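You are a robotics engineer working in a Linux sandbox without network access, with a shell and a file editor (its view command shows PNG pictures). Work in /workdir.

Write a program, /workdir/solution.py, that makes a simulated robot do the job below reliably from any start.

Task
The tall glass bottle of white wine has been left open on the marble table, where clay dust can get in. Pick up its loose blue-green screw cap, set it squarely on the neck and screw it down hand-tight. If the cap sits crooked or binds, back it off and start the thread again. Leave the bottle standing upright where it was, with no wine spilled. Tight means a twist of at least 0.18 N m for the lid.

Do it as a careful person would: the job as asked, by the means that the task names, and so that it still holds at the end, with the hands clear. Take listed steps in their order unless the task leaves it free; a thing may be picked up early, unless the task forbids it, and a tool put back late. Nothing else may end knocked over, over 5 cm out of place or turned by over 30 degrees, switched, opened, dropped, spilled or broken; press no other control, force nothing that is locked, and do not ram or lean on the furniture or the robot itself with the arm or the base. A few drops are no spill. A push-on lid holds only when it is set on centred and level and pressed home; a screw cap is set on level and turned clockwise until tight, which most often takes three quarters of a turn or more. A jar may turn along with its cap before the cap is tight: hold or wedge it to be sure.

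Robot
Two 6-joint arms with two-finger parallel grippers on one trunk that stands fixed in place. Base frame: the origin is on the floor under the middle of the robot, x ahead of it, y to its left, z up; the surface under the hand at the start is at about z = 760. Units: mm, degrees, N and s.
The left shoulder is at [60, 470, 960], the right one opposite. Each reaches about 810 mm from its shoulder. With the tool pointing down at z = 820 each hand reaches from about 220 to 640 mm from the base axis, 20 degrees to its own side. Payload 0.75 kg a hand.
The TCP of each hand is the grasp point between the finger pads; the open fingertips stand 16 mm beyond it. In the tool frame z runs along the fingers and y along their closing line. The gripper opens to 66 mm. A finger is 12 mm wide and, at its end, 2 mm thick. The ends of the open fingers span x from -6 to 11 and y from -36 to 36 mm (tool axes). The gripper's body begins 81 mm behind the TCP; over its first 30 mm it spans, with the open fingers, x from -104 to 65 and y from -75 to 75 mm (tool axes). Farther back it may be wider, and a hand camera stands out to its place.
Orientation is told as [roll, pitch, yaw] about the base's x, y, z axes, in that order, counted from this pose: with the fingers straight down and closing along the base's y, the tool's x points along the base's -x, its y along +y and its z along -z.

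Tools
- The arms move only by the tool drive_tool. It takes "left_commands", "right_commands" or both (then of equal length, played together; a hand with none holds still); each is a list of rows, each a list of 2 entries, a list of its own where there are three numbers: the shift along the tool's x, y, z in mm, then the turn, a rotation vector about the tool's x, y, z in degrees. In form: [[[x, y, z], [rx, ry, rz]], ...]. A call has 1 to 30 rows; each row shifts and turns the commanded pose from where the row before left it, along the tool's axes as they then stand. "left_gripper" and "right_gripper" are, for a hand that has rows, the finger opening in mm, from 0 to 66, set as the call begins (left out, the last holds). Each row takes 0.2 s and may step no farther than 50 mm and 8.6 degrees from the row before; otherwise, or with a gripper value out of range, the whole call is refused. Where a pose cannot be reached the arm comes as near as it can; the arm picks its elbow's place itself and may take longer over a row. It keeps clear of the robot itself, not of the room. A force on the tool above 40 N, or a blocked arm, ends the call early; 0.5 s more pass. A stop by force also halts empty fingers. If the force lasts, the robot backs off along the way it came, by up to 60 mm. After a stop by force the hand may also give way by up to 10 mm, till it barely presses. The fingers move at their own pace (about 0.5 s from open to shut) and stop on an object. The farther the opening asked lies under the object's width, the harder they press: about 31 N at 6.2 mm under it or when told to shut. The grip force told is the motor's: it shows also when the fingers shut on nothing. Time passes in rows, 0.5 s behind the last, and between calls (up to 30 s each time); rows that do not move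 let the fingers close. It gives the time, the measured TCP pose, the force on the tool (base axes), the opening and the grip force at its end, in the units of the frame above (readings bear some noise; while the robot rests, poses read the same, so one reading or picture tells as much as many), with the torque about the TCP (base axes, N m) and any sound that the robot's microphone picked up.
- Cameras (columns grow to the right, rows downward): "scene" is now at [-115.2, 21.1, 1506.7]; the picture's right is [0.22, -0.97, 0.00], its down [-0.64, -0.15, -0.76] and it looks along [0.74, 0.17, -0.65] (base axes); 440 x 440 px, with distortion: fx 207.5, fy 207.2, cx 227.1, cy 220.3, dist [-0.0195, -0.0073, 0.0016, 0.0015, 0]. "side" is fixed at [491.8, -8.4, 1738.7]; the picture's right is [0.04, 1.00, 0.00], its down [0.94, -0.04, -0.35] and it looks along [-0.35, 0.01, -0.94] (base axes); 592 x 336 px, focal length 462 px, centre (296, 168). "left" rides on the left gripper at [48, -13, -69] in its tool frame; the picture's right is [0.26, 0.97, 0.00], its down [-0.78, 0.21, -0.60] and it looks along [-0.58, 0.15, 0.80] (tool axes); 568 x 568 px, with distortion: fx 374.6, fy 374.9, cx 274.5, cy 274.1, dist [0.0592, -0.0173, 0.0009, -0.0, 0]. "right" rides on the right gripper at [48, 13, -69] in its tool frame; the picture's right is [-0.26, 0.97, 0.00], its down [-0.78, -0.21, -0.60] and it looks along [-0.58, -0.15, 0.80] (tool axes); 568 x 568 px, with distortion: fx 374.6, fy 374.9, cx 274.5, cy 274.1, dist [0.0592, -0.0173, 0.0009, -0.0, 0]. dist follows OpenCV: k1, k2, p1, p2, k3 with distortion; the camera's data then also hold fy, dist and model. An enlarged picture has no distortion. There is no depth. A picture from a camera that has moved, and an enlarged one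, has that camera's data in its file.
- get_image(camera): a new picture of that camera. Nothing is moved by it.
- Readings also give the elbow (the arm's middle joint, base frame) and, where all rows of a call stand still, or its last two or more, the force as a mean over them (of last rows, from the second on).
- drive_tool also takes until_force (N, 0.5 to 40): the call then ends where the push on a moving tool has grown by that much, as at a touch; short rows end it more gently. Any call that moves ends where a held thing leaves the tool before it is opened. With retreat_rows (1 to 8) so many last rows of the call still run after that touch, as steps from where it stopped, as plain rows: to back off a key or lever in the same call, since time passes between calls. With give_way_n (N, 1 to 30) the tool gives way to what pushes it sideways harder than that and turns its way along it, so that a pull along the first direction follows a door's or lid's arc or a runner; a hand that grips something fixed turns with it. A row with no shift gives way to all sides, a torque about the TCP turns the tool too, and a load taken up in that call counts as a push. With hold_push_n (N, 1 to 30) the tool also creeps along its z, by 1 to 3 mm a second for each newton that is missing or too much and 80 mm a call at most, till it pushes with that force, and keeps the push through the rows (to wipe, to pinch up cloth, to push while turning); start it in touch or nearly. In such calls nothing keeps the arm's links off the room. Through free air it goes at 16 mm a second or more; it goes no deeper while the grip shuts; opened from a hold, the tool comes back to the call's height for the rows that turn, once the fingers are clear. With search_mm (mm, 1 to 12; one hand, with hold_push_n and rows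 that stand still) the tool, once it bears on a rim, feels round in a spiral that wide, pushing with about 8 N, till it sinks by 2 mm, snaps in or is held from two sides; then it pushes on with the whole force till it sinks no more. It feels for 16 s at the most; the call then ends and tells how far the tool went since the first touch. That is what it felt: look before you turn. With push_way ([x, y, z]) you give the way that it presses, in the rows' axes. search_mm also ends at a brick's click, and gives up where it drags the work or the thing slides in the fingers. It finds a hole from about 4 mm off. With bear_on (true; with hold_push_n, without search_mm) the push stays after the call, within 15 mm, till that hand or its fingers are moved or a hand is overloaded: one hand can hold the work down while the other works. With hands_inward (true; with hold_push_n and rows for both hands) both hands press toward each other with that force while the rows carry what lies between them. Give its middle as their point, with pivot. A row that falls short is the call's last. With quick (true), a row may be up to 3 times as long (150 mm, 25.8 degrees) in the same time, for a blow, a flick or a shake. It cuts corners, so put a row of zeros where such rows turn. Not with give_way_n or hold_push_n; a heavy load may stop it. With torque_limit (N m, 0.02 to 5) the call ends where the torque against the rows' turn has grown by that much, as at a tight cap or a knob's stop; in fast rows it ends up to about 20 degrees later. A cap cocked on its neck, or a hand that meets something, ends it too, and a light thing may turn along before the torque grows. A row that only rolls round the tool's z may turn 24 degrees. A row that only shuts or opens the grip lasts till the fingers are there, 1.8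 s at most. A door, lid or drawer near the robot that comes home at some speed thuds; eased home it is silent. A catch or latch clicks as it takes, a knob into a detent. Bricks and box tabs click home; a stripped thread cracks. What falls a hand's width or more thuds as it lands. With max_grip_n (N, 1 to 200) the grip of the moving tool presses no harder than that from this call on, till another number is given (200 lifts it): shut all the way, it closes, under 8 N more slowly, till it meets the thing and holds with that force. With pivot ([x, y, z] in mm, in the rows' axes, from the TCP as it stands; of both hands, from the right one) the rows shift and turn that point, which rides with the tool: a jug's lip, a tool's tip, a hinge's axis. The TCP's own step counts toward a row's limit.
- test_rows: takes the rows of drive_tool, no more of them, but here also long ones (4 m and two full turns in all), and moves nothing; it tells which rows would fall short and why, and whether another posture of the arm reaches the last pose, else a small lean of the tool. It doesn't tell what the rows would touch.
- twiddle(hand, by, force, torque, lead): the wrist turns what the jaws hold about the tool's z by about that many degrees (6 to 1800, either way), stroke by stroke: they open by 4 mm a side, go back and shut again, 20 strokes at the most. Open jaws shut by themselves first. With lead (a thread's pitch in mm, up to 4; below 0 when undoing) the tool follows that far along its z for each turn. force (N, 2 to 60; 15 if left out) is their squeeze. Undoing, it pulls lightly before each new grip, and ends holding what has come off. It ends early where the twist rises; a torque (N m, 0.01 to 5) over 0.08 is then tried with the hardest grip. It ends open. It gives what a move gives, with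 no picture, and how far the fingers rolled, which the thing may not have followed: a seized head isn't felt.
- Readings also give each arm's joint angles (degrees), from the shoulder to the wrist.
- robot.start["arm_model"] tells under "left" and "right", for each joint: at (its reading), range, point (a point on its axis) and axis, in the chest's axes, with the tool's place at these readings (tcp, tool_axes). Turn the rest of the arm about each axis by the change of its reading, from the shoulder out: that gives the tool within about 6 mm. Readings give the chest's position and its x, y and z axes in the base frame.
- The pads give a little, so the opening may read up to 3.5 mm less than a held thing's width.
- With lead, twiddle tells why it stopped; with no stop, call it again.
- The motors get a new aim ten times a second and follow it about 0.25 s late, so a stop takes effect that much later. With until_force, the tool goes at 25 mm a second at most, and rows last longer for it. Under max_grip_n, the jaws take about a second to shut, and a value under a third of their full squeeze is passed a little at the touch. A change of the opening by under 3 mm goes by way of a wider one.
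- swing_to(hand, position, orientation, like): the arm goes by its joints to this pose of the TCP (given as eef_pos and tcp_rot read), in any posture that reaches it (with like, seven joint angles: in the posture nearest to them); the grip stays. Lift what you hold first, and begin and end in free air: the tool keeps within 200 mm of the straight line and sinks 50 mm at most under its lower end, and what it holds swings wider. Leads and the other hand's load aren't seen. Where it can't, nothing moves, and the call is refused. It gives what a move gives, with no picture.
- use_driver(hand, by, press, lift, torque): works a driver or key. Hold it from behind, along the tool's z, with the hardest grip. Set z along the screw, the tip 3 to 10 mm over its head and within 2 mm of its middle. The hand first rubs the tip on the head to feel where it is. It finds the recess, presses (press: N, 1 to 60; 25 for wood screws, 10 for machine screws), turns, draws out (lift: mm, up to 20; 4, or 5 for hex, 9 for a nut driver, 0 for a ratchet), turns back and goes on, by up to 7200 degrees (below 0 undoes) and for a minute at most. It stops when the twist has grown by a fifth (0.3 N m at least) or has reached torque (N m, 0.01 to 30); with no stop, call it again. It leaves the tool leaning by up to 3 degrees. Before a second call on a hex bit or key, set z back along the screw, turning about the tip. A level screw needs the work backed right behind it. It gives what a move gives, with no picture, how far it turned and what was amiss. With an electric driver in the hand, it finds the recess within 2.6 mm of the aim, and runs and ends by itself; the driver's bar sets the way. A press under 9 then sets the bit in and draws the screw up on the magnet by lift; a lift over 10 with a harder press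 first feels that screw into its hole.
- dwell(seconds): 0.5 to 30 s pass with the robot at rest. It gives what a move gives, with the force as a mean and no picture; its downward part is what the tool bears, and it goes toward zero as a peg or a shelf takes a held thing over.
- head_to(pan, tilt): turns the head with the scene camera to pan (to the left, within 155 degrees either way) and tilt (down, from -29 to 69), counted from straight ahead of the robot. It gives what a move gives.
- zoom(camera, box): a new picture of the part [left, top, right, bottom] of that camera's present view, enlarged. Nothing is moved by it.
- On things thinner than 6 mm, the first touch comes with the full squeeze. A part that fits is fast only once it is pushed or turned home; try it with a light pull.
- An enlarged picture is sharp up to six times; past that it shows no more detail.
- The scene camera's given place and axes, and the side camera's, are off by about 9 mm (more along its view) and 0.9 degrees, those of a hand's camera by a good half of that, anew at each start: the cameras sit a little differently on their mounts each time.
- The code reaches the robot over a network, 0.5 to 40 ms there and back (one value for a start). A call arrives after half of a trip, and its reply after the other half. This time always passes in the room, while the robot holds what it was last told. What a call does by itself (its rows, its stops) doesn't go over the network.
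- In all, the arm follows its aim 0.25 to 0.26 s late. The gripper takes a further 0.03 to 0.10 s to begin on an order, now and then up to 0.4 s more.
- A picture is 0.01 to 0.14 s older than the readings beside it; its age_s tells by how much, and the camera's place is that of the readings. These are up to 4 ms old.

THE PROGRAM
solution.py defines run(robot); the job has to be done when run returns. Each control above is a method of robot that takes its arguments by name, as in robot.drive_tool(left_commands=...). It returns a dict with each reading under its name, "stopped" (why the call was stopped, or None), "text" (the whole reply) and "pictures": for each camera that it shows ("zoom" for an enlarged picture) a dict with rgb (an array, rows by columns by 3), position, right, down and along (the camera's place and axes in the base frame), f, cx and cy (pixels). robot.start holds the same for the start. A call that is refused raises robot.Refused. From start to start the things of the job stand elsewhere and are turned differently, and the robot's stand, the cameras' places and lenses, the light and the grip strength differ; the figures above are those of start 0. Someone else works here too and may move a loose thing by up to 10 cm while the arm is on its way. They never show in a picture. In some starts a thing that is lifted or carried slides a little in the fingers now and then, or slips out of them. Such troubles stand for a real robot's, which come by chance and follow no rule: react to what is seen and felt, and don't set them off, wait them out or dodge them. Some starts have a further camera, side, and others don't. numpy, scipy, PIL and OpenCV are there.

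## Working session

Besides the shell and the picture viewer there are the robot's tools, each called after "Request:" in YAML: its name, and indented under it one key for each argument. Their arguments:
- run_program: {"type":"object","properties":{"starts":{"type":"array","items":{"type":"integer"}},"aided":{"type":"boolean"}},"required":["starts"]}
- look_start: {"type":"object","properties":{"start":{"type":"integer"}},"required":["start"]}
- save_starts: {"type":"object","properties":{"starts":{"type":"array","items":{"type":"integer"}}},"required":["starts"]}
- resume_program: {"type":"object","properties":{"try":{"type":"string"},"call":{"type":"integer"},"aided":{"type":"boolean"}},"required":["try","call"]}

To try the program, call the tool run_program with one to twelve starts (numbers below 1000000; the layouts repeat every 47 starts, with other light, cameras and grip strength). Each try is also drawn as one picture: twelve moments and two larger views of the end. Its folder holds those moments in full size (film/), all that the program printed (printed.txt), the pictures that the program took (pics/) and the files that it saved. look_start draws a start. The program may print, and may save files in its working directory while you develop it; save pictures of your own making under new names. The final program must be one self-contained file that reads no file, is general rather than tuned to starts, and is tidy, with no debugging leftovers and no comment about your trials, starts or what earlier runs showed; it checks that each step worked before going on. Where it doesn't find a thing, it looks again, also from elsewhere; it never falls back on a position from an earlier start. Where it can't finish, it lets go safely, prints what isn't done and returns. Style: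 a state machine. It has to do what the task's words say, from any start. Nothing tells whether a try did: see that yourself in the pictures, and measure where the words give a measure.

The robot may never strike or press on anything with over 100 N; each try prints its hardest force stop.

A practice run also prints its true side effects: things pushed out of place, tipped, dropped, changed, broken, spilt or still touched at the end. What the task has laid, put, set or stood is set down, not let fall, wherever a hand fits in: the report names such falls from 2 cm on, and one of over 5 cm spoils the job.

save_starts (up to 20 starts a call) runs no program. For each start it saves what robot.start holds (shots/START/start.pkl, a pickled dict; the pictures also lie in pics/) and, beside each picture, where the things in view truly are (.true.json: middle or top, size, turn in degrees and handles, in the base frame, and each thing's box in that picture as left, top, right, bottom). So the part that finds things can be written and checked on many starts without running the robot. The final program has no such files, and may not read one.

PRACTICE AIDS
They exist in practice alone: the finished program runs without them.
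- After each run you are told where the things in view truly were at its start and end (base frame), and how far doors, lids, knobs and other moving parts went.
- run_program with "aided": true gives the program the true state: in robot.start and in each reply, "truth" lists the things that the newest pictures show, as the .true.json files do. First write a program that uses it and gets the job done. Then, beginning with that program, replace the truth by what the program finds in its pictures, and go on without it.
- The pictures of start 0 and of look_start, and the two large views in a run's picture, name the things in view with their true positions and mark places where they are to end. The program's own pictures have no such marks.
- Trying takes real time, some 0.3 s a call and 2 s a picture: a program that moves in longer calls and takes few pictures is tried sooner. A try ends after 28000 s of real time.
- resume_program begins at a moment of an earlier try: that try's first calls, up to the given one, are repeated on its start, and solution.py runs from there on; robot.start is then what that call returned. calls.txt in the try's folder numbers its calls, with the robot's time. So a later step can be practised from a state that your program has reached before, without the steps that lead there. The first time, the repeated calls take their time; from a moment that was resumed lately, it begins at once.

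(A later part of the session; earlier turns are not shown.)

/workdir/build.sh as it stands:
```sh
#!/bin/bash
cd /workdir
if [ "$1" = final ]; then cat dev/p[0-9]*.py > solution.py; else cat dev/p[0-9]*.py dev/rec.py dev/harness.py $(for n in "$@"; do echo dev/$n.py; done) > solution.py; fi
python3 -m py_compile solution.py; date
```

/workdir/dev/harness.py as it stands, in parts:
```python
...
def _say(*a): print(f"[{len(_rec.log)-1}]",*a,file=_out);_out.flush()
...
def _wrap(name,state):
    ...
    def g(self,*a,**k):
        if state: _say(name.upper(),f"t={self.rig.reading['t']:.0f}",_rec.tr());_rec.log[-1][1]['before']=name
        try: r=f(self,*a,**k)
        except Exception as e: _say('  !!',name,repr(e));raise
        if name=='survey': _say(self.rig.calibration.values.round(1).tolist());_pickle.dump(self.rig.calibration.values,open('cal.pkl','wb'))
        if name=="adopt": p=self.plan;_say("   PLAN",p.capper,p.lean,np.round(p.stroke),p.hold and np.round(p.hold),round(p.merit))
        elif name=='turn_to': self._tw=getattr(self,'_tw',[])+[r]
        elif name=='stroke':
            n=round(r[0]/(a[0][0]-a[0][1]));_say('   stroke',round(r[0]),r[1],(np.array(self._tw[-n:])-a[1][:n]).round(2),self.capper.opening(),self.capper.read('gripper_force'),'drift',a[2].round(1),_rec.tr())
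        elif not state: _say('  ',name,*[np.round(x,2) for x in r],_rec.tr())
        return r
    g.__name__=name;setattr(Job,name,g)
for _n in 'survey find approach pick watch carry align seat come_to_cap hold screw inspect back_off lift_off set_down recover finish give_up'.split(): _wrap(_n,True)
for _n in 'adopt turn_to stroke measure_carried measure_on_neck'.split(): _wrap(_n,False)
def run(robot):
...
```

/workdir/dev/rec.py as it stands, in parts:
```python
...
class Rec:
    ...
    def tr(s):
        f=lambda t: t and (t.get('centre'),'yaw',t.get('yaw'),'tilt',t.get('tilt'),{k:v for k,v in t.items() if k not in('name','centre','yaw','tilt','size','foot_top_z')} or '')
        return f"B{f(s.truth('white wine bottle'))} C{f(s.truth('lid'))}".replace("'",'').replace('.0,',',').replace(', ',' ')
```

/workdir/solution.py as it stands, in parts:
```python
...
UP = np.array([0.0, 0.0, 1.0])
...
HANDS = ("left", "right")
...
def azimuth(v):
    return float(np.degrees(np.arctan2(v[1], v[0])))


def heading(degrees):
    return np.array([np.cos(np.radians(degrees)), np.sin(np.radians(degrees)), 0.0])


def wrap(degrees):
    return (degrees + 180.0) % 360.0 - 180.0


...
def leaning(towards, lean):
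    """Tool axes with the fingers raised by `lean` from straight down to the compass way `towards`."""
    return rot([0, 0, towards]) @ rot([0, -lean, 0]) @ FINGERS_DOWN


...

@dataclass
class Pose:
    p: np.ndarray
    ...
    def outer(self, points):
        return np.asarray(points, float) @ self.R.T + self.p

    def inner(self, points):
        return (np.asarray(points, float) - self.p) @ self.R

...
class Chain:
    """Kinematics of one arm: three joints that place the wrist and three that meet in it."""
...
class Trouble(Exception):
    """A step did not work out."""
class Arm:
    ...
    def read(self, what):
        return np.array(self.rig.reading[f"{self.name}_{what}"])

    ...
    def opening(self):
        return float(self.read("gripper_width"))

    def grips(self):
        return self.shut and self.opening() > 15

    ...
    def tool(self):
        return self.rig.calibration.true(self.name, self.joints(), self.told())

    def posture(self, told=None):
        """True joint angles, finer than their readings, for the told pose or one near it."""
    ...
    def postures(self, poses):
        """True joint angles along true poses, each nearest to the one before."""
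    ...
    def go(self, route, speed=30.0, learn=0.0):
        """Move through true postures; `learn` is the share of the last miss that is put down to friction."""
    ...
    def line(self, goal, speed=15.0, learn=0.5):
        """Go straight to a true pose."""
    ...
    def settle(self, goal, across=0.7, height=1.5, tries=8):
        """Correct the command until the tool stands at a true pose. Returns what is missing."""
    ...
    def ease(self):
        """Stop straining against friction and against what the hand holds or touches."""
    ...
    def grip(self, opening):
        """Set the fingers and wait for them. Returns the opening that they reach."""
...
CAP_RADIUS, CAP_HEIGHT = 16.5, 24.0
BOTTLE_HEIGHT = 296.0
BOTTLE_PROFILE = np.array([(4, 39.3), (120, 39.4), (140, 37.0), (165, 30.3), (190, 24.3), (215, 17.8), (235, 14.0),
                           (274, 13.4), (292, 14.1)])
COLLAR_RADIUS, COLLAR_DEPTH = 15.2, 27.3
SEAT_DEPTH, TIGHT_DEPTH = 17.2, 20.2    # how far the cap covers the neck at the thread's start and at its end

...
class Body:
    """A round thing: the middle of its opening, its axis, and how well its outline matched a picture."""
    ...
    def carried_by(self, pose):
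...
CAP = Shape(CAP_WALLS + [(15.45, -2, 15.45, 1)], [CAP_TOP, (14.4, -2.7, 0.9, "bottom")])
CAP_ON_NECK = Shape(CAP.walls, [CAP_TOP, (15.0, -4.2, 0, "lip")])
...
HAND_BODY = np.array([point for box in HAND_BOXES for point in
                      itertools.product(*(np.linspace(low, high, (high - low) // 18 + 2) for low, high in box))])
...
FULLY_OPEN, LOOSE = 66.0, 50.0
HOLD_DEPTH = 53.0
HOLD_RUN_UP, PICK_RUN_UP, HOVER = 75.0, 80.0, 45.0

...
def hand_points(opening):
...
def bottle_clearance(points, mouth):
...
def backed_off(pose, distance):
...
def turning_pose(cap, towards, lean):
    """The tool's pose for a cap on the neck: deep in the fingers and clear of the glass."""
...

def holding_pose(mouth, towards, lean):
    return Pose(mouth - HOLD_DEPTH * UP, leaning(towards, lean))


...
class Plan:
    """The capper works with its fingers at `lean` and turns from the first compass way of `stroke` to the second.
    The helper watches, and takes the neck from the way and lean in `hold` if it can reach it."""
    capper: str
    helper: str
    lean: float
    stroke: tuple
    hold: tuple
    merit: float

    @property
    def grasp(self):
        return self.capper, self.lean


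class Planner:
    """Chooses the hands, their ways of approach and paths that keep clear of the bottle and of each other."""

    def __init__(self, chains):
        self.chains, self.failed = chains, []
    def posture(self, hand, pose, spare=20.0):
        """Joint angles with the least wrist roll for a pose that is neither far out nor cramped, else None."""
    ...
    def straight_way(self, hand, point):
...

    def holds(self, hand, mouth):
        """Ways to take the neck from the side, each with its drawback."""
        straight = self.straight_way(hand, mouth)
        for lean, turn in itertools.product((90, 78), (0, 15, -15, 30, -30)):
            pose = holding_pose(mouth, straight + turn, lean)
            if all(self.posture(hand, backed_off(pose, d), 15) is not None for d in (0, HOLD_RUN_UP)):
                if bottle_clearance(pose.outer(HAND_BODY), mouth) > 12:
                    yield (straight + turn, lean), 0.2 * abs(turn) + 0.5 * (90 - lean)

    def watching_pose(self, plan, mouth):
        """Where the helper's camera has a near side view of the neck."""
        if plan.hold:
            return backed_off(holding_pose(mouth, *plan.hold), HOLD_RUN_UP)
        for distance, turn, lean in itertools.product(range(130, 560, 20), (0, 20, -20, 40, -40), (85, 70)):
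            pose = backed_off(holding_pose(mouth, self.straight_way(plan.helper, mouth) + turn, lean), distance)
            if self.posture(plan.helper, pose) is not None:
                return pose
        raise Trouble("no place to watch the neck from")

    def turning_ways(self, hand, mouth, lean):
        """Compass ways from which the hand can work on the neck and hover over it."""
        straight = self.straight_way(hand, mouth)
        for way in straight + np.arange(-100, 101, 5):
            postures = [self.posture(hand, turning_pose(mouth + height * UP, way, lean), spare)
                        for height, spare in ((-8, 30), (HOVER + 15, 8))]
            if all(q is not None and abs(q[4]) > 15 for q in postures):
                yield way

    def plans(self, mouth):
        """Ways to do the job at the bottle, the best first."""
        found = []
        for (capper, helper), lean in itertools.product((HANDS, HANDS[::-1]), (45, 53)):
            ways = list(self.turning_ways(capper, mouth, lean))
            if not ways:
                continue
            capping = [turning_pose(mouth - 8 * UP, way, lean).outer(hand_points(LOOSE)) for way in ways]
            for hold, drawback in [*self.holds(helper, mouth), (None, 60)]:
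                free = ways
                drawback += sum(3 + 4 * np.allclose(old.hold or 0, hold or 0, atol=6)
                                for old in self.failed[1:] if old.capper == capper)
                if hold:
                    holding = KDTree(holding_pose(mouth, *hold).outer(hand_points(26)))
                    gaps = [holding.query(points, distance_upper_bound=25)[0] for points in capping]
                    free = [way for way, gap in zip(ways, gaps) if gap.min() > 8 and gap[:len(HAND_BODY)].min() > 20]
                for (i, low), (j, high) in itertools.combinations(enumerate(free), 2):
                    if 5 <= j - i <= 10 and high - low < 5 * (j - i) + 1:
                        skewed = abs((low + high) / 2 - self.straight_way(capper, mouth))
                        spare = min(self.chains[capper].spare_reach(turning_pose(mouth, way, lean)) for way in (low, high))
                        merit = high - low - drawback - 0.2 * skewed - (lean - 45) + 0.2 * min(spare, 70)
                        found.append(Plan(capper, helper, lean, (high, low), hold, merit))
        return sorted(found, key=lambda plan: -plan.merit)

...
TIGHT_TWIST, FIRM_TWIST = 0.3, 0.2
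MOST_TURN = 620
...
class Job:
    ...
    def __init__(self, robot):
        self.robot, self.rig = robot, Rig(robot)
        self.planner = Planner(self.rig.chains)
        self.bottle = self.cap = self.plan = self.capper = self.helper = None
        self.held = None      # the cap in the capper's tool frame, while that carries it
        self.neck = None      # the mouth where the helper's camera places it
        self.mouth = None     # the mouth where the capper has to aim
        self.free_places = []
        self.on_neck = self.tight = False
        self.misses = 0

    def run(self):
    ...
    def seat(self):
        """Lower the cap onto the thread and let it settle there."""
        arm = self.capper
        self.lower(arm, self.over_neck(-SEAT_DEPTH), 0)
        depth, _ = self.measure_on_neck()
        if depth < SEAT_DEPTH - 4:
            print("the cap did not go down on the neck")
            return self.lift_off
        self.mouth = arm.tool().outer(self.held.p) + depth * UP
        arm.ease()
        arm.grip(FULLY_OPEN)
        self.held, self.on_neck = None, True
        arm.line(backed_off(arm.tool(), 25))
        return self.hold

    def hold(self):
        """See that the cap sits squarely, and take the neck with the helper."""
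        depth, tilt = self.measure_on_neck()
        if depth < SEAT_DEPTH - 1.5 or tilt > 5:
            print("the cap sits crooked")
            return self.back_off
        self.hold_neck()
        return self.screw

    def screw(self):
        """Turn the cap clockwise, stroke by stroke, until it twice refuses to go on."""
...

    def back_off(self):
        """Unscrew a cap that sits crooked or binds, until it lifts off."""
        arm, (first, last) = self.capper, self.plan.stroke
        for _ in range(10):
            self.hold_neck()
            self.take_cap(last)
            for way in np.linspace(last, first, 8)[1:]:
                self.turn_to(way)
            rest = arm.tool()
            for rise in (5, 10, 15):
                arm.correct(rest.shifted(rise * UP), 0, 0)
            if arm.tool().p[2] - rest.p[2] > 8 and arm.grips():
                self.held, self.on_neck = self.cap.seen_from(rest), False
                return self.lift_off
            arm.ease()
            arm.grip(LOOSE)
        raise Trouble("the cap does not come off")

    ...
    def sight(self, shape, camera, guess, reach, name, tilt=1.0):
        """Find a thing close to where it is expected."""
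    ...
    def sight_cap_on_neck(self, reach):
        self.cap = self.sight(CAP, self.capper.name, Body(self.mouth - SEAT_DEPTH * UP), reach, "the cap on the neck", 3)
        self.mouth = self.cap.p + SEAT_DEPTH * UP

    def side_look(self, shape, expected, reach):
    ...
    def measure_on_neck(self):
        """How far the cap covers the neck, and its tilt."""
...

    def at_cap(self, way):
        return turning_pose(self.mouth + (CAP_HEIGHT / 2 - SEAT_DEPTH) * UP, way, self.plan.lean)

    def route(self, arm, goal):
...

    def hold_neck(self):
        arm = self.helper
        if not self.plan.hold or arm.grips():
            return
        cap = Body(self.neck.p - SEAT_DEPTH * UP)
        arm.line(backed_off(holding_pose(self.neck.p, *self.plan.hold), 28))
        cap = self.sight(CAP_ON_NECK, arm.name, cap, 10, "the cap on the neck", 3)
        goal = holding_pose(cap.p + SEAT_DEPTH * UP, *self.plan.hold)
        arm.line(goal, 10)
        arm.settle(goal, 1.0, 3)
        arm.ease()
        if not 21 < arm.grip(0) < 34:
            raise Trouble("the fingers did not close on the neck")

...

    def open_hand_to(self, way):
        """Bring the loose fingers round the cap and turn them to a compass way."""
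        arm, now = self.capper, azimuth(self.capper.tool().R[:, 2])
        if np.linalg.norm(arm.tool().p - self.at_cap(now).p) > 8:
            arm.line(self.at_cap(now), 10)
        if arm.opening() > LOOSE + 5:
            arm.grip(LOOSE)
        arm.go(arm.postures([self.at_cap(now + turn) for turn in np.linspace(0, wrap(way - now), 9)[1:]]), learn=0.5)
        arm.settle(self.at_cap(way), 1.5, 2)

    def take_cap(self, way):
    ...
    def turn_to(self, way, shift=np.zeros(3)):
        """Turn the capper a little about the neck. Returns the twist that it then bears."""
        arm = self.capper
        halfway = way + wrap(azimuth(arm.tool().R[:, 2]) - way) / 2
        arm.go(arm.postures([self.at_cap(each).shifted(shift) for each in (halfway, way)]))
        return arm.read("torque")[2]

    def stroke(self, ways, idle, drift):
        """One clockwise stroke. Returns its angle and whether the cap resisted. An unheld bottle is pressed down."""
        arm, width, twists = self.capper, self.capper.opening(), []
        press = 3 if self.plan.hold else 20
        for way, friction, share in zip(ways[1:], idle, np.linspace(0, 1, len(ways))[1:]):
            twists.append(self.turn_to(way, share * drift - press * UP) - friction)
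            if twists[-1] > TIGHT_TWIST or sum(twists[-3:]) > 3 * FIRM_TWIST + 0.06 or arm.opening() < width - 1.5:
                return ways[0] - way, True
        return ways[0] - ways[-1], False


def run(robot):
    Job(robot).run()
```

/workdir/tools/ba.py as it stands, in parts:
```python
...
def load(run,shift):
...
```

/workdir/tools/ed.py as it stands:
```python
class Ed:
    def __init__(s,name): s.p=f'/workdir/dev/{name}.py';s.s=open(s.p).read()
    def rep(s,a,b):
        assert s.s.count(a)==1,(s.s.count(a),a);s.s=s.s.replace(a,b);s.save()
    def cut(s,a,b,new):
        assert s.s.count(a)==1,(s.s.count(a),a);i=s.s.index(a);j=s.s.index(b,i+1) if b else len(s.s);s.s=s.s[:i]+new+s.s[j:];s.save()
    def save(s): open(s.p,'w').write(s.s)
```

```bash
cd /workdir && cp -r dev /tmp/dev_ctx5 && python3 - <<'E'
exec(open('tools/ed.py').read())
e=Ed('p4_things')
e.rep("BOTTLE_HEIGHT = 296.0\n","BOTTLE_HEIGHT, FOOT_RADIUS = 296.0, 36.0\n")
e=Ed('p6_plan')
e.cut("def holding_pose(","@dataclass\nclass Plan",'''def tipping(mouth, towards, angle):
    """The motion that tips the bottle over the edge of its foot, to meet a hand that points to a compass way."""
    edge = mouth - BOTTLE_HEIGHT * UP - FOOT_RADIUS * heading(towards)
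    return Pose(np.zeros(3), np.eye(3)).turned(angle * heading(towards - 90), edge)


def holding_pose(mouth, towards, lean, tip):
    return Pose(tipping(mouth, towards, tip).outer(mouth - HOLD_DEPTH * UP), leaning(towards, lean))


''')
e.rep('''    The helper watches, and takes the neck from the way and lean in `hold` if it can reach it."""''',
'''    The helper watches, and takes the neck if it can: `hold` is its way, its lean and how far the bottle must tip to it."""''')
e.rep('''        return self.capper, self.lean

''','''        return self.capper, self.lean

    @property
    def holds_upright(self):
        return bool(self.hold) and self.hold[2] == 0

''')
e.cut("    def holds(self","    def watching_pose",'''    def holds(self, hand, mouth):
        """Ways to take the neck from the side, each with its drawback. The bottle is tipped only if need be."""
        straight, found = self.straight_way(hand, mouth), []
        for tip in range(0, MOST_TIP + 1):
            for lean, turn in itertools.product((90, 78), (0, 15, -15, 30, -30)):
                hold = straight + turn, lean, tip
                pose = holding_pose(mouth, *hold)
                if all(self.posture(hand, backed_off(pose, d), 15) is not None for d in (0, HOLD_RUN_UP)):
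                    if bottle_clearance(pose.outer(HAND_BODY), mouth) > 12:
                        found.append((hold, 0.2 * abs(turn) + 0.5 * (90 - lean) + 30 * bool(tip)))
            if found:
                break
        return found

''')
e.rep("HOLD_DEPTH = 53.0\n","HOLD_DEPTH, MOST_TIP = 53.0, 13\n")
e.cut("                if hold:\n                    holding","                for (i, low)",'''                if hold:
                    tipped = tipping(mouth, hold[0], hold[2])
                    holding = KDTree(tipped.inner(holding_pose(mouth, *hold).outer(hand_points(26))))
                    gaps = [holding.query(points, distance_upper_bound=25)[0] for points in capping]
                    free = [way for way, gap in zip(ways, gaps) if gap.min() > 8 and gap[:len(HAND_BODY)].min() > 20
                            and self.posture(capper, tipped * turning_pose(mouth - 8 * UP, way, lean)) is not None]
''')
e=Ed('p7_job')
e.rep('''        self.free_places = []
''','''        self.tip = 0.0        # how far the bottle is tipped toward the helper
        self.free_places = []
''')
e.cut('''        self.hold_neck()
        return self.screw

    def screw''','''    def back_off(self)''','''        if not self.plan.holds_upright and depth < SNUG_DEPTH:
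            return self.run_down
        self.hold_neck()
        return self.screw

    def run_down(self):
        """Turn the cap down the easy part of the thread, where the bottle needs no holding."""
        rehearsal = self.rehearse()
        for _ in range(int(MOST_TURN / np.ptp(self.plan.stroke))):
            self.stroke(*rehearsal)
            if self.measure_on_neck()[0] > SNUG_DEPTH + 0.3:
                self.draw_back()
                return self.hold
        print("the cap binds")
        return self.back_off

    def screw(self):
        """Turn the cap clockwise, stroke by stroke, until it twice refuses to go on. An unheld bottle is pressed down."""
        rehearsal, turned, stops = self.rehearse(), 0.0, 0
        press, most = (3, MOST_TURN) if self.plan.hold else (9, 140)
        while stops < 2 and turned < most:
            angle, stopped = self.stroke(*rehearsal, press)
            turned += angle
            stops = (stops + 1 if angle < 32 else 1) if stopped else 0
        self.tight = stops == 2
        return self.inspect

    def inspect(self):
        """Let go of the bottle and see that the cap stopped at the foot of the thread."""
        self.release_neck()
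        self.draw_back()
        depth, tilt = self.measure_on_neck()
        if depth < TIGHT_DEPTH - 0.7 or tilt > 5:
            print("the cap binds, or its thread has not caught")
            self.tight = False
            return self.back_off
        return self.finish if self.tight else self.recover if self.plan.hold else self.give_up

''')
e.rep('''        for _ in range(10):
            self.hold_neck()
            self.take_cap(last)
''','''        if self.plan.holds_upright:
            self.hold_neck()
        for _ in range(10):
            self.take_cap(last)
''')
e.rep('''        self.held, self.on_neck = None, True
        arm.line(backed_off(arm.tool(), 25))
''','''        self.held, self.on_neck = None, True
        self.draw_back()
''')
e.rep('''        arm.ease()
        arm.grip(FULLY_OPEN)
        self.held, self.on_neck = None, True
''','''        arm.ease()
        self.held, self.on_neck = None, True
''')
e.rep('''        self.cap = self.sight(CAP, self.capper.name, Body(self.mouth - SEAT_DEPTH * UP), reach, "the cap on the neck", 3)
        self.mouth = self.cap.p + SEAT_DEPTH * UP
''','''        guess = Body(self.mouth - SEAT_DEPTH * UP).carried_by(self.tipped())
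        self.cap = self.sight(CAP, self.capper.name, guess, reach, "the cap on the neck", 3)
        self.mouth = self.mouth + self.cap.p - guess.p
''')
e.rep('''    def at_cap(self, way):
        return turning_pose(self.mouth + (CAP_HEIGHT / 2 - SEAT_DEPTH) * UP, way, self.plan.lean)
''','''    def tipped(self):
        return tipping(self.mouth, self.plan.hold[0] if self.tip else 0, self.tip)

    def at_cap(self, way):
        return self.tipped() * turning_pose(self.mouth + (CAP_HEIGHT / 2 - SEAT_DEPTH) * UP, way, self.plan.lean)

    def way(self):
        """The capper's compass way about the bottle's axis."""
        return azimuth(self.capper.tool().R[:, 2] @ self.tipped().R)
''')
e.rep('''        self.held = None
        arms = (self''','''        self.held = None
        if self.tip:
            self.release_neck()
        arms = (self''')
e.cut("    def hold_neck(self)","    def open_hand_to",'''    def draw_back(self):
        self.capper.grip(FULLY_OPEN)
        self.capper.line(backed_off(self.capper.tool(), 25))

    def hold_neck(self):
        """Take the neck with the helper. Where that falls short, the capper tips the capped bottle toward it."""
        arm, hold = self.helper, self.plan.hold
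        if not hold or arm.grips():
            return
        arm.line(backed_off(holding_pose(self.neck.p, *hold), 28))
        cap = self.sight(CAP_ON_NECK, arm.name, Body(self.neck.p - SEAT_DEPTH * UP), 10, "the cap on the neck", 3)
        goal = holding_pose(cap.p + SEAT_DEPTH * UP, *hold)
        if hold[2]:
            self.take_cap(np.mean(self.plan.stroke))
            self.tip_bottle(hold[2])
        arm.line(goal, 10)
        arm.settle(goal, 1.0, 3)
        arm.ease()
        if not 21 < arm.grip(0) < 34:
            raise Trouble("the fingers did not close on the neck")

    def release_neck(self):
        arm = self.helper
        if self.tip and not self.capper.grips():
            self.take_cap(np.mean(self.plan.stroke))
        if arm.shut:
            arm.ease()
            arm.grip(FULLY_OPEN)
            arm.line(backed_off(arm.tool(), HOLD_RUN_UP))
        if self.tip:
            self.tip_bottle(0)

    def tip_bottle(self, angle):
        arm, way = self.capper, self.way()
        for self.tip in np.linspace(self.tip, angle, 6)[1:]:
            arm.go(arm.postures([self.at_cap(way)]), 8)
        arm.ease()

''')
e.rep('''        arm, now = self.capper, azimuth(self.capper.tool().R[:, 2])
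        if np.linalg.norm(arm.tool().p - self.at_cap(now).p) > 8:
            arm.line(self.at_cap(now), 10)
        if arm.opening() > LOOSE + 5:
''','''        arm, now = self.capper, self.way()
        if np.linalg.norm(arm.tool().p - self.at_cap(now).p) > 8 and not arm.shut:
            arm.line(self.at_cap(now), 10)
        if abs(arm.opening() - LOOSE) > 5:
''')
e.rep("wrap(azimuth(arm.tool().R[:, 2]) - way) / 2","wrap(self.way() - way) / 2")
e.cut("    def stroke(self","\n\ndef run(robot)",'''    def rehearse(self):
        """A stroke with loose fingers. Returns its ways, the twist that friction alone shows, and the arm's drift."""
        first, last = self.plan.stroke
        ways = np.linspace(first, last, round((first - last) / 7) + 1)
        self.open_hand_to(first)
        self.sight_cap_on_neck(8)
        start, idle = self.mouth, [self.turn_to(way) for way in ways[1:]]
        self.sight_cap_on_neck(8)
        drift, self.mouth = self.mouth - start, start
        return ways, np.array(idle), drift

    def stroke(self, ways, idle, drift, press=3):
        """Take the cap, turn it clockwise and let go. Returns the angle and whether the cap resisted."""
        self.take_cap(ways[0])
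        arm, width, twists = self.capper, self.capper.opening(), []
        for way, friction, share in zip(ways[1:], idle, np.linspace(0, 1, len(ways))[1:]):
            twists.append(self.turn_to(way, share * drift - press * UP) - friction)
            resists = twists[-1] > TIGHT_TWIST or sum(twists[-3:]) > 3 * FIRM_TWIST + 0.06 or arm.opening() < width - 1.5
            if resists:
                break
        arm.ease()
        arm.grip(LOOSE)
        return ways[0] - way, resists
''')
e=Ed('p4_things')
e.rep("SEAT_DEPTH, TIGHT_DEPTH = 17.2, 20.2    # how far the cap covers the neck at the thread's start and at its end",
"SEAT_DEPTH, SNUG_DEPTH, TIGHT_DEPTH = 17.2, 18.9, 20.2    # how far the cap covers the neck along its thread")
e=Ed('harness')
e.rep("come_to_cap hold screw","come_to_cap hold run_down screw")
e.rep("'adopt turn_to stroke","'adopt turn_to tip_bottle stroke")
e.rep("elif name=='turn_to': self._tw=getattr(self,'_tw',[])+[r]","elif name=='turn_to': self._tw=getattr(self,'_tw',[])+[r];self._w=self.capper.opening(),self.capper.read('gripper_force')\n        elif name=='tip_bottle': _say('   tip',a,self.capper.opening(),_rec.tr())")
e.rep(",self.capper.opening(),self.capper.read('gripper_force'),'drift'",",*self._w,'drift'")
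E
./build.sh final && cat > /tmp/r.py <<'E'
import sys,pickle,numpy as np,glob,json,time
sys.path.insert(0,'/workdir')
from solution import *
st=pickle.load(open('/workdir/shots/52/start.pkl','rb'))
chest = Pose(np.array(st["chest position"]), np.array(st["chest axes"]).T)
P=Planner({h:Chain(st['arm_model'][h],chest) for h in HANDS})
for b in [(242,344),(250,360),(400,290),(400,250),(394,174),(400,0),(570,0),(560,130),(280,60),(300,400)]:
    t=time.time();pl=P.plans(np.array([*b,1056.]));p=pl[0] if pl else None
    print(b,p and (p.capper,p.lean,np.round(p.stroke),p.hold and np.round(p.hold),round(p.merit)),round(time.time()-t,1))
print(tipping(np.array([242,344,1056.]),77,10).outer([242,344,1056.]))
E
python3 /tmp/r.py; ./build.sh
```

```text
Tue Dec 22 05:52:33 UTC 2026
(242, 344) ('left', 45, array([ -85., -120.]), array([77., 90., 11.]), 6) 0.1
(250, 360) ('left', 45, array([ -65., -115.]), None, -8) 0.0
(400, 290) ('left', 45, array([ -3., -53.]), None, 4) 0.1
(400, 250) ('left', 45, array([-28., -78.]), array([65., 90.,  2.]), 30) 0.1
(394, 174) ('left', 45, array([-27., -77.]), array([63., 90.,  0.]), 62) 0.2
(400, 0) ('left', 45, array([-34., -84.]), array([54., 90.,  0.]), 63) 0.3
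(570, 0) None 0.0
(560, 130) ('left', 45, array([-39., -79.]), array([50., 90.,  0.]), 43) 0.0
(280, 60) ('left', 45, array([-37., -87.]), array([67., 90.,  0.]), 64) 0.4
(300, 400) ('left', 45, array([-36., -86.]), None, -5) 0.1
[ 230.31451674  293.38461116 1057.75442929]
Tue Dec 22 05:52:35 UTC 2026
```

```bash
cd /workdir && python3 - <<'E'
exec(open('tools/ed.py').read())
e=Ed('p6_plan')
e.rep("hold = straight + turn, lean, tip\n","hold = straight + turn, lean + 0.7 * tip, tip\n")
e.rep('''    def turning_ways(self, hand, mouth, lean):
        """Compass ways from which the hand can work on the neck and hover over it."""''','''    def turning_ways(self, hand, mouth, lean, reserve):
        """Compass ways from which the hand can work on the neck and hover over it, with some reach in reserve."""''')
e.rep("for height, spare in ((-8, 30), (HOVER + 15, 8))]","for height, spare in ((-8, reserve), (HOVER + reserve / 2, reserve / 4 + 1))]")
e.rep('''        for (capper, helper), lean in itertools.product((HANDS, HANDS[::-1]), (45, 53)):
            ways = list(self.turning_ways(capper, mouth, lean))
''','''        for (capper, helper), (lean, reserve) in itertools.product((HANDS, HANDS[::-1]), ((45, 30), (53, 30), (53, 10))):
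            ways = list(self.turning_ways(capper, mouth, lean, reserve))
''')
e.rep("- (lean - 45) + 0.2 * min(spare, 70)","- (lean - 45) + 0.2 * min(spare, 70) + reserve - 30")
e.rep("[*self.holds(helper, mouth), (None, 60)]","[*self.holds(helper, mouth), (None, 100)]")
E
./build.sh final; cat > /tmp/r2.py <<'E'
import sys,pickle,numpy as np,glob,json,time
sys.path.insert(0,'/workdir')
from solution import *
st=pickle.load(open('/workdir/shots/52/start.pkl','rb'))
chest = Pose(np.array(st["chest position"]), np.array(st["chest axes"]).T)
P=Planner({h:Chain(st['arm_model'][h],chest) for h in HANDS})
ys=range(400,-101,-50);print('   ',*[f'{y:9d}' for y in ys])
for x in range(630,149,-30):
    o=[]
    for y in ys:
        pl=P.plans(np.array([x,y,1056.]));p=pl[0] if pl else None
        o.append('-' if p is None else f"{p.capper[0]}{p.lean} {np.ptp(p.stroke):.0f} {p.hold[2] if p.hold else 'x'}")
    print(x,*[f'{a:>9s}' for a in o])
E
python3 /tmp/r.py;python3 /tmp/r2.py
```

```text
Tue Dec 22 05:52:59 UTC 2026
(242, 344) ('left', 45, array([ -70., -120.]), array([77., 98., 11.]), 22) 0.1
(250, 360) ('left', 45, array([ -65., -115.]), None, -48) 0.1
(400, 290) ('left', 45, array([ -63., -113.]), array([66., 98., 11.]), 22) 0.2
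(400, 250) ('left', 45, array([-28., -78.]), array([65., 91.,  2.]), 30) 0.1
(394, 174) ('left', 45, array([-27., -77.]), array([63., 90.,  0.]), 62) 0.4
(400, 0) ('left', 45, array([-34., -84.]), array([54., 90.,  0.]), 63) 0.5
(570, 0) None 0.0
(560, 130) ('left', 45, array([-39., -79.]), array([50., 90.,  0.]), 43) 0.1
(280, 60) ('left', 45, array([-37., -87.]), array([67., 90.,  0.]), 64) 0.7
(300, 400) ('left', 45, array([-36., -86.]), None, -45) 0.1
[ 230.31451674  293.38461116 1057.75442929]
          400       350       300       250       200       150       100        50         0       -50      -100
630  l45 50 x  l45 50 x  l45 50 x  l45 50 x  l45 50 x  l53 50 x  l53 30 x         -         -         -  r53 30 x
600  l45 50 x  l45 50 x  l45 50 x  l45 50 x  l45 50 x  l53 30 8  l53 25 0  l53 40 0         -  r53 40 0  r53 25 0
570  l45 50 x  l45 50 x  l45 50 x  l45 50 x l53 25 13  l53 50 4  l53 50 0  l53 50 0         -  r53 50 0  r53 50 0
540  l45 50 x  l45 50 x  l45 50 x  l45 50 x  l53 30 9  l45 50 0  l45 50 0  l45 50 0  l53 40 0  r45 50 0  r45 50 0
510  l45 50 x  l45 50 x  l45 50 x  l45 50 x  l45 50 5  l45 50 0  l45 50 0  l45 50 0  l53 50 0  r45 50 0  r45 50 0
480  l45 50 x  l45 50 x  l45 50 x l45 50 11  l45 50 1  l45 50 0  l45 50 0  l45 50 0  l45 50 0  r45 50 0  r45 50 0
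450  l45 50 x  l45 50 x  l45 50 x  l45 50 7  l45 50 0  l45 50 0  l45 50 0  l45 50 0  l45 50 0  r45 50 0  r45 50 0
420  l45 50 x  l45 50 x  l45 50 x  l45 50 4  l45 50 0  l45 50 0  l45 50 0  l45 50 0  l45 50 0  r45 50 0  r45 50 0
390  l45 50 x  l45 50 x l45 50 12  l45 50 1  l45 50 0  l45 50 0  l45 50 0  l45 50 0  l45 50 0  r45 50 0  r45 50 0
360  l45 50 x  l45 50 x  l45 50 9  l45 50 0  l45 50 0  l45 50 0  l45 50 0  l45 50 0  l45 50 0  l45 50 0  r45 50 0
330  l45 50 x  l45 50 x  l45 50 7  l45 50 0  l45 50 0  l45 50 0  l45 50 0  l45 50 0  l45 50 0  l45 50 0  r45 50 0
300  l45 50 x  l45 50 x  l45 50 5  l45 50 0  l45 50 0  l45 50 0  l45 50 0  l45 50 0  l45 50 0  l45 50 0  r45 50 0
270  l45 50 x  l45 50 x  l45 50 3  l45 50 0  l45 50 0  l45 50 0  l45 50 0  l45 50 0  l45 50 0  l45 50 0  r45 50 0
240  l45 45 x l45 50 13  l45 50 1  l45 50 0  l45 50 0  l45 50 0  l45 50 0  l45 50 0  l45 50 0  l45 50 0  l45 50 0
210  l45 30 x l45 45 11  l45 50 0  l45 50 0  l45 50 0  l45 50 0  l45 50 0  l45 50 0  l45 50 0  l45 50 0  r45 50 0
180         - l45 30 10  l45 50 0  l45 50 0  l45 50 0  l45 50 0  l45 50 0  l45 50 0  l45 50 0  l45 50 0  r45 50 0
150         -         -  l45 45 0  l45 50 0  l45 50 0  l45 50 0  l45 50 0  l45 50 0  l45 50 0  l45 50 0  r45 50 0
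```

```bash
cd /workdir && ./build.sh
```

```text
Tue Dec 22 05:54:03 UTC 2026
```

Request:
run_program:
  starts: [146,99,193,129,130,131]
  aided: true

```text
start 146: the program ran to its end; ended at 364 s after 394 calls; force stops 0; side effects: none; picture: runs/028_start146/film.png
truly, at the start (base frame, mm): white wine bottle middle [242.0, 344.0, 908.0], turned 106.0 degrees; glaze jar lid middle [361.0, 460.0, 844.0], turned -45.0 degrees; stirring stick middle [466.0, 353.0, 853.0], turned -132.0 degrees; glaze brush middle [454.0, 354.0, 854.0], turned -129.0 degrees; glaze jar middle [361.0, 460.0, 804.0], turned -45.0 degrees; round paintbrush middle [389.0, 623.0, 827.0], turned -140.0 degrees; round-end wooden modelling tool middle [399.0, 627.0, 832.0], turned -114.0 degrees; wedge-end wooden modelling tool middle [406.0, 638.0, 837.0], turned -138.0 degrees; slant-end wooden modelling tool middle [383.0, 673.0, 847.0], turned -105.0 degrees; pointed wooden modelling tool middle [358.0, 661.0, 842.0], turned -108.0 degrees; pointed wooden modelling tool middle [369.0, 664.0, 833.0], turned -128.0 degrees; mop paintbrush middle [298.0, 692.0, 829.0], turned -117.0 degrees; round paintbrush middle [236.0, 705.0, 847.0], turned -103.0 degrees; detail paintbrush middle [299.0, 711.0, 849.0], turned -80.0 degrees; brush beaker middle [474.0, 375.0, 808.0], turned -135.0 degrees; flat paintbrush middle [300.0, 702.0, 834.0], turned -118.0 degrees
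truly, at the end (base frame, mm): white wine bottle middle [245.0, 341.0, 908.0], turned 97.0 degrees; lid middle [245.0, 341.0, 1048.0], turned 168.0 degrees; stirring stick middle [466.0, 353.0, 853.0], turned -132.0 degrees; glaze brush middle [454.0, 354.0, 854.0], turned -129.0 degrees; glaze jar lid middle [361.0, 460.0, 844.0], turned -45.0 degrees; brush beaker middle [474.0, 375.0, 808.0], turned -135.0 degrees; glaze jar middle [361.0, 460.0, 804.0], turned -45.0 degrees; banding wheel top middle [636.0, 226.0, 817.0], turned to 0.0 degrees (shut 0.0, open 360.0); round paintbrush middle [389.0, 623.0, 827.0], turned -140.0 degrees; round-end wooden modelling tool middle [399.0, 627.0, 832.0], turned -114.0 degrees; wedge-end wooden modelling tool middle [406.0, 638.0, 837.0], turned -138.0 degrees; banding wheel middle [636.0, 226.0, 781.0], turned -135.0 degrees; tapered wooden rib middle [659.0, 365.0, 772.0], turned -118.0 degrees; bamboo box middle [660.0, 371.0, 776.0], turned -123.0 degrees; rounded wooden rib middle [662.0, 369.0, 767.0], turned -127.0 degrees
truly, parts that move: banding wheel top turns from 0 (shut) to 360 (open) degrees: 0 at the start, 0 to 0 on the way, 0 at the end; calliper wing nut turns from 0 (shut) to 180 (open) degrees: 0 at the start, 0 to 0 on the way, 0 at the end
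the cap did not go down on the neck
align: the cap is not to be seen in the fingers
the cap has turned in the fingers
done: the cap is screwed down tight and the bottle stands upright

start 99: the program ran to its end; ended at 126 s after 163 calls; force stops 1, the hardest at 40 N; side effects: none; picture: runs/028_start99/film.png
truly, at the start (base frame, mm): white wine bottle middle [242.0, 344.0, 908.0], turned 106.0 degrees; glaze jar lid middle [361.0, 460.0, 844.0], turned -45.0 degrees; stirring stick middle [466.0, 353.0, 853.0], turned -132.0 degrees; glaze brush middle [454.0, 354.0, 854.0], turned -129.0 degrees; glaze jar middle [361.0, 460.0, 804.0], turned -45.0 degrees; brush beaker middle [474.0, 375.0, 808.0], turned -135.0 degrees; round paintbrush middle [389.0, 623.0, 827.0], turned -140.0 degrees; round-end wooden modelling tool middle [399.0, 627.0, 832.0], turned -114.0 degrees; wedge-end wooden modelling tool middle [406.0, 638.0, 837.0], turned -138.0 degrees; pointed wooden modelling tool middle [358.0, 661.0, 842.0], turned -108.0 degrees; slant-end wooden modelling tool middle [383.0, 673.0, 847.0], turned -105.0 degrees; pointed wooden modelling tool middle [369.0, 664.0, 833.0], turned -128.0 degrees; lid middle [311.0, 212.0, 772.0], turned -135.0 degrees; bisque tile middle [233.0, 544.0, 764.0], turned -131.0 degrees; mop paintbrush middle [298.0, 692.0, 829.0], turned -117.0 degrees; detail paintbrush middle [299.0, 711.0, 849.0], turned -80.0 degrees
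truly, at the end (base frame, mm): white wine bottle middle [239.0, 348.0, 908.0], turned 106.0 degrees; stirring stick middle [466.0, 353.0, 853.0], turned -132.0 degrees; glaze brush middle [454.0, 354.0, 854.0], turned -129.0 degrees; glaze jar lid middle [361.0, 460.0, 844.0], turned -45.0 degrees; brush beaker middle [474.0, 375.0, 808.0], turned -135.0 degrees; glaze jar middle [361.0, 460.0, 804.0], turned -45.0 degrees; lid middle [313.0, 210.0, 772.0], turned -130.0 degrees; banding wheel top middle [636.0, 226.0, 817.0], turned to 0.0 degrees (shut 0.0, open 360.0); round paintbrush middle [389.0, 623.0, 827.0], turned -140.0 degrees; round-end wooden modelling tool middle [399.0, 627.0, 832.0], turned -114.0 degrees; wedge-end wooden modelling tool middle [406.0, 638.0, 837.0], turned -138.0 degrees; banding wheel middle [636.0, 226.0, 781.0], turned -135.0 degrees; tapered wooden rib middle [659.0, 365.0, 772.0], turned -118.0 degrees; bamboo box middle [660.0, 371.0, 776.0], turned -123.0 degrees; rounded wooden rib middle [662.0, 369.0, 767.0], turned -127.0 degrees
truly, parts that move: banding wheel top turns from 0 (shut) to 360 (open) degrees: 0 at the start, 0 to 0 on the way, 0 at the end; calliper wing nut turns from 0 (shut) to 180 (open) degrees: 0 at the start, 0 to 0 on the way, 0 at the end
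seat: the left arm was stopped: stopped in row 2 (left hand): the force on the tool passed its limit at 40 N (the readings are from after the stop); the commanded pose is now the measured one
carry: the left arm cannot reach [ 233.  352. 1138.]
carry: the left arm cannot reach [ 233.  352. 1138.]
carry: the left arm cannot reach [ 233.  351. 1138.]
carry: the left arm cannot reach [ 232.  352. 1138.]
carry: the left arm cannot reach [ 232.  352. 1139.]
carry: the left arm cannot reach [ 232.  352. 1139.]
carry: the left arm cannot reach [ 233.  352. 1139.]
carry: the left arm cannot reach [ 233.  352. 1139.]
carry: the left arm cannot reach [ 233.  352. 1139.]
carry: the left arm cannot reach [ 233.  352. 1139.]
carry: the left arm cannot reach [ 233.  352. 1140.]
not done: the cap is not on the bottle

start 193: the program ran to its end; ended at 257 s after 282 calls; force stops 0; side effects: none; picture: runs/028_start193/film.png
truly, at the start (base frame, mm): white wine bottle middle [242.0, 344.0, 908.0], turned 106.0 degrees; glaze jar lid middle [361.0, 460.0, 844.0], turned -45.0 degrees; stirring stick middle [466.0, 353.0, 853.0], turned -132.0 degrees; glaze brush middle [454.0, 354.0, 854.0], turned -129.0 degrees; glaze jar middle [361.0, 460.0, 804.0], turned -45.0 degrees; brush beaker middle [474.0, 375.0, 808.0], turned -135.0 degrees; lid middle [311.0, 212.0, 772.0], turned -135.0 degrees; round paintbrush middle [389.0, 623.0, 827.0], turned -140.0 degrees; round-end wooden modelling tool middle [399.0, 627.0, 832.0], turned -114.0 degrees; wedge-end wooden modelling tool middle [406.0, 638.0, 837.0], turned -138.0 degrees; pointed wooden modelling tool middle [358.0, 661.0, 842.0], turned -108.0 degrees; slant-end wooden modelling tool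 middle [383.0, 673.0, 847.0], turned -105.0 degrees; bisque tile middle [233.0, 544.0, 764.0], turned -131.0 degrees; pointed wooden modelling tool middle [369.0, 664.0, 833.0], turned -128.0 degrees
truly, at the end (base frame, mm): white wine bottle middle [243.0, 341.0, 908.0], turned 100.0 degrees; lid middle [243.0, 341.0, 1048.0], turned 172.0 degrees; stirring stick middle [466.0, 353.0, 853.0], turned -132.0 degrees; glaze brush middle [454.0, 354.0, 854.0], turned -129.0 degrees; glaze jar lid middle [361.0, 460.0, 844.0], turned -45.0 degrees; brush beaker middle [474.0, 375.0, 808.0], turned -135.0 degrees; glaze jar middle [361.0, 460.0, 804.0], turned -45.0 degrees; banding wheel top middle [636.0, 226.0, 817.0], turned to 0.0 degrees (shut 0.0, open 360.0); round paintbrush middle [389.0, 623.0, 827.0], turned -140.0 degrees; round-end wooden modelling tool middle [399.0, 627.0, 832.0], turned -114.0 degrees; wedge-end wooden modelling tool middle [406.0, 638.0, 837.0], turned -138.0 degrees; banding wheel middle [636.0, 226.0, 781.0], turned -135.0 degrees; tapered wooden rib middle [659.0, 365.0, 772.0], turned -118.0 degrees; bamboo box middle [660.0, 371.0, 776.0], turned -123.0 degrees
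truly, parts that move: banding wheel top turns from 0 (shut) to 360 (open) degrees: 0 at the start, 0 to 0 on the way, 0 at the end; calliper wing nut turns from 0 (shut) to 180 (open) degrees: 0 at the start, 0 to 0 on the way, 0 at the end
done: the cap is screwed down tight and the bottle stands upright

start 129: the program ran to its end; ended at 243 s after 261 calls; force stops 0; side effects: none; picture: runs/028_start129/film.png
truly, at the start (base frame, mm): white wine bottle middle [380.0, 75.0, 908.0], turned -132.0 degrees; lid middle [370.0, -120.0, 772.0], turned 180.0 degrees; stirring stick middle [579.0, -130.0, 853.0], turned -177.0 degrees
truly, at the end (base frame, mm): white wine bottle middle [378.0, 74.0, 908.0], turned -140.0 degrees; lid middle [378.0, 74.0, 1048.0], turned -142.0 degrees; small spray bottle trigger middle [543.0, 498.0, 940.0], turned to -0.0 degrees (shut 0.0, open 20.0); small spray bottle middle [549.0, 469.0, 872.0], turned -80.0 degrees; round paintbrush middle [666.0, 282.0, 847.0], turned -148.0 degrees; filbert paintbrush middle [682.0, 295.0, 858.0], turned -141.0 degrees; banding wheel top middle [610.0, -340.0, 817.0], turned to 0.0 degrees (shut 0.0, open 360.0); stirring stick middle [579.0, -130.0, 853.0], turned -177.0 degrees; small round sponge middle [560.0, 310.0, 774.0]; glaze brush middle [571.0, -120.0, 854.0], turned -174.0 degrees; liner paintbrush middle [699.0, 288.0, 850.0], turned -132.0 degrees; flat paintbrush middle [705.0, 275.0, 845.0], turned -169.0 degrees; mop paintbrush middle [700.0, 228.0, 829.0], turned -162.0 degrees; round paintbrush middle [705.0, 270.0, 834.0], turned -117.0 degrees; bisque tile middle [550.0, 170.0, 764.0], turned -176.0 degrees; detail paintbrush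 middle [715.0, 241.0, 849.0], turned -125.0 degrees
truly, parts that move: small spray bottle trigger turns from 0 (shut) to 20 (open) degrees: -0 at the start, -0 to -0 on the way, -0 at the end; banding wheel top turns from 0 (shut) to 360 (open) degrees: 0 at the start, 0 to 0 on the way, 0 at the end
pick: the cap on the table is not where it was
pick: the cap on the table is not where it was
pick: the cap on the table is not where it was
done: the cap is screwed down tight and the bottle stands upright

start 130: the program ran to its end; ended at 215 s after 230 calls; force stops 0; side effects: none; picture: runs/028_start130/film.png
truly, at the start (base frame, mm): white wine bottle middle [439.0, 20.0, 908.0], turned 14.0 degrees; lid middle [370.0, -70.0, 772.0], turned 180.0 degrees; stirring stick middle [579.0, -80.0, 853.0], turned -177.0 degrees; glaze jar lid middle [580.0, 70.0, 844.0], turned -90.0 degrees; glaze brush middle [571.0, -70.0, 854.0], turned -174.0 degrees
truly, at the end (base frame, mm): white wine bottle middle [438.0, 22.0, 908.0], turned 5.0 degrees; lid middle [438.0, 22.0, 1048.0], turned -80.0 degrees; small spray bottle trigger middle [543.0, 548.0, 940.0], turned to -0.0 degrees (shut 0.0, open 20.0); small spray bottle middle [549.0, 519.0, 872.0], turned -80.0 degrees; banding wheel top middle [610.0, -290.0, 817.0], turned to 0.0 degrees (shut 0.0, open 360.0); round paintbrush middle [666.0, 332.0, 847.0], turned -148.0 degrees; filbert paintbrush middle [682.0, 345.0, 858.0], turned -141.0 degrees; small round sponge middle [560.0, 360.0, 774.0]; liner paintbrush middle [699.0, 338.0, 850.0], turned -132.0 degrees; stirring stick middle [579.0, -80.0, 853.0], turned -177.0 degrees; bisque tile middle [550.0,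 220.0, 764.0], turned -176.0 degrees; flat paintbrush middle [691.0, 339.0, 830.0], turned -144.0 degrees; flat paintbrush middle [705.0, 325.0, 845.0], turned -169.0 degrees; glaze jar lid middle [580.0, 70.0, 844.0], turned -90.0 degrees; mop paintbrush middle [700.0, 278.0, 829.0], turned -162.0 degrees; banding wheel middle [610.0, -290.0, 781.0], turned 180.0 degrees
truly, parts that move: small spray bottle trigger turns from 0 (shut) to 20 (open) degrees: -0 at the start, -0 to -0 on the way, -0 at the end; banding wheel top turns from 0 (shut) to 360 (open) degrees: 0 at the start, 0 to 0 on the way, 0 at the end
done: the cap is screwed down tight and the bottle stands upright

start 131: the program ran to its end; ended at 239 s after 278 calls; force stops 0; side effects: none; picture: runs/028_start131/film.png
truly, at the start (base frame, mm): white wine bottle middle [468.0, 99.0, 908.0], turned -123.0 degrees; lid middle [370.0, -70.0, 772.0], turned 180.0 degrees; stirring stick middle [579.0, -80.0, 853.0], turned -177.0 degrees; glaze brush middle [571.0, -70.0, 854.0], turned -174.0 degrees
truly, at the end (base frame, mm): white wine bottle middle [467.0, 98.0, 908.0], turned -124.0 degrees; lid middle [467.0, 98.0, 1048.0], turned -119.0 degrees; small spray bottle trigger middle [543.0, 548.0, 940.0], turned to -0.0 degrees (shut 0.0, open 20.0); banding wheel top middle [610.0, -290.0, 817.0], turned to 0.0 degrees (shut 0.0, open 360.0); small spray bottle middle [549.0, 519.0, 872.0], turned -80.0 degrees; round paintbrush middle [666.0, 332.0, 847.0], turned -148.0 degrees; filbert paintbrush middle [682.0, 345.0, 858.0], turned -141.0 degrees; small round sponge middle [560.0, 360.0, 774.0]; stirring stick middle [579.0, -80.0, 853.0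], turned -177.0 degrees; liner paintbrush middle [699.0, 338.0, 850.0], turned -132.0 degrees; bisque tile middle [550.0, 220.0, 764.0], turned -176.0 degrees; banding wheel middle [610.0, -290.0, 781.0], turned 180.0 degrees; glaze brush middle [571.0, -70.0, 854.0], turned -174.0 degrees; flat paintbrush middle [705.0, 325.0, 845.0], turned -169.0 degrees; mop paintbrush middle [700.0, 278.0, 829.0], turned -162.0 degrees; glaze jar lid middle [580.0, 70.0, 844.0], turned -90.0 degrees
truly, parts that move: small spray bottle trigger turns from 0 (shut) to 20 (open) degrees: -0 at the start, -0 to -0 on the way, -0 at the end; banding wheel top turns from 0 (shut) to 360 (open) degrees: 0 at the start, 0 to 0 on the way, 0 at the end
the cap did not go down on the neck
the cap did not go down on the neck
the cap did not go down on the neck
done: the cap is screwed down tight and the bottle stands upright
```

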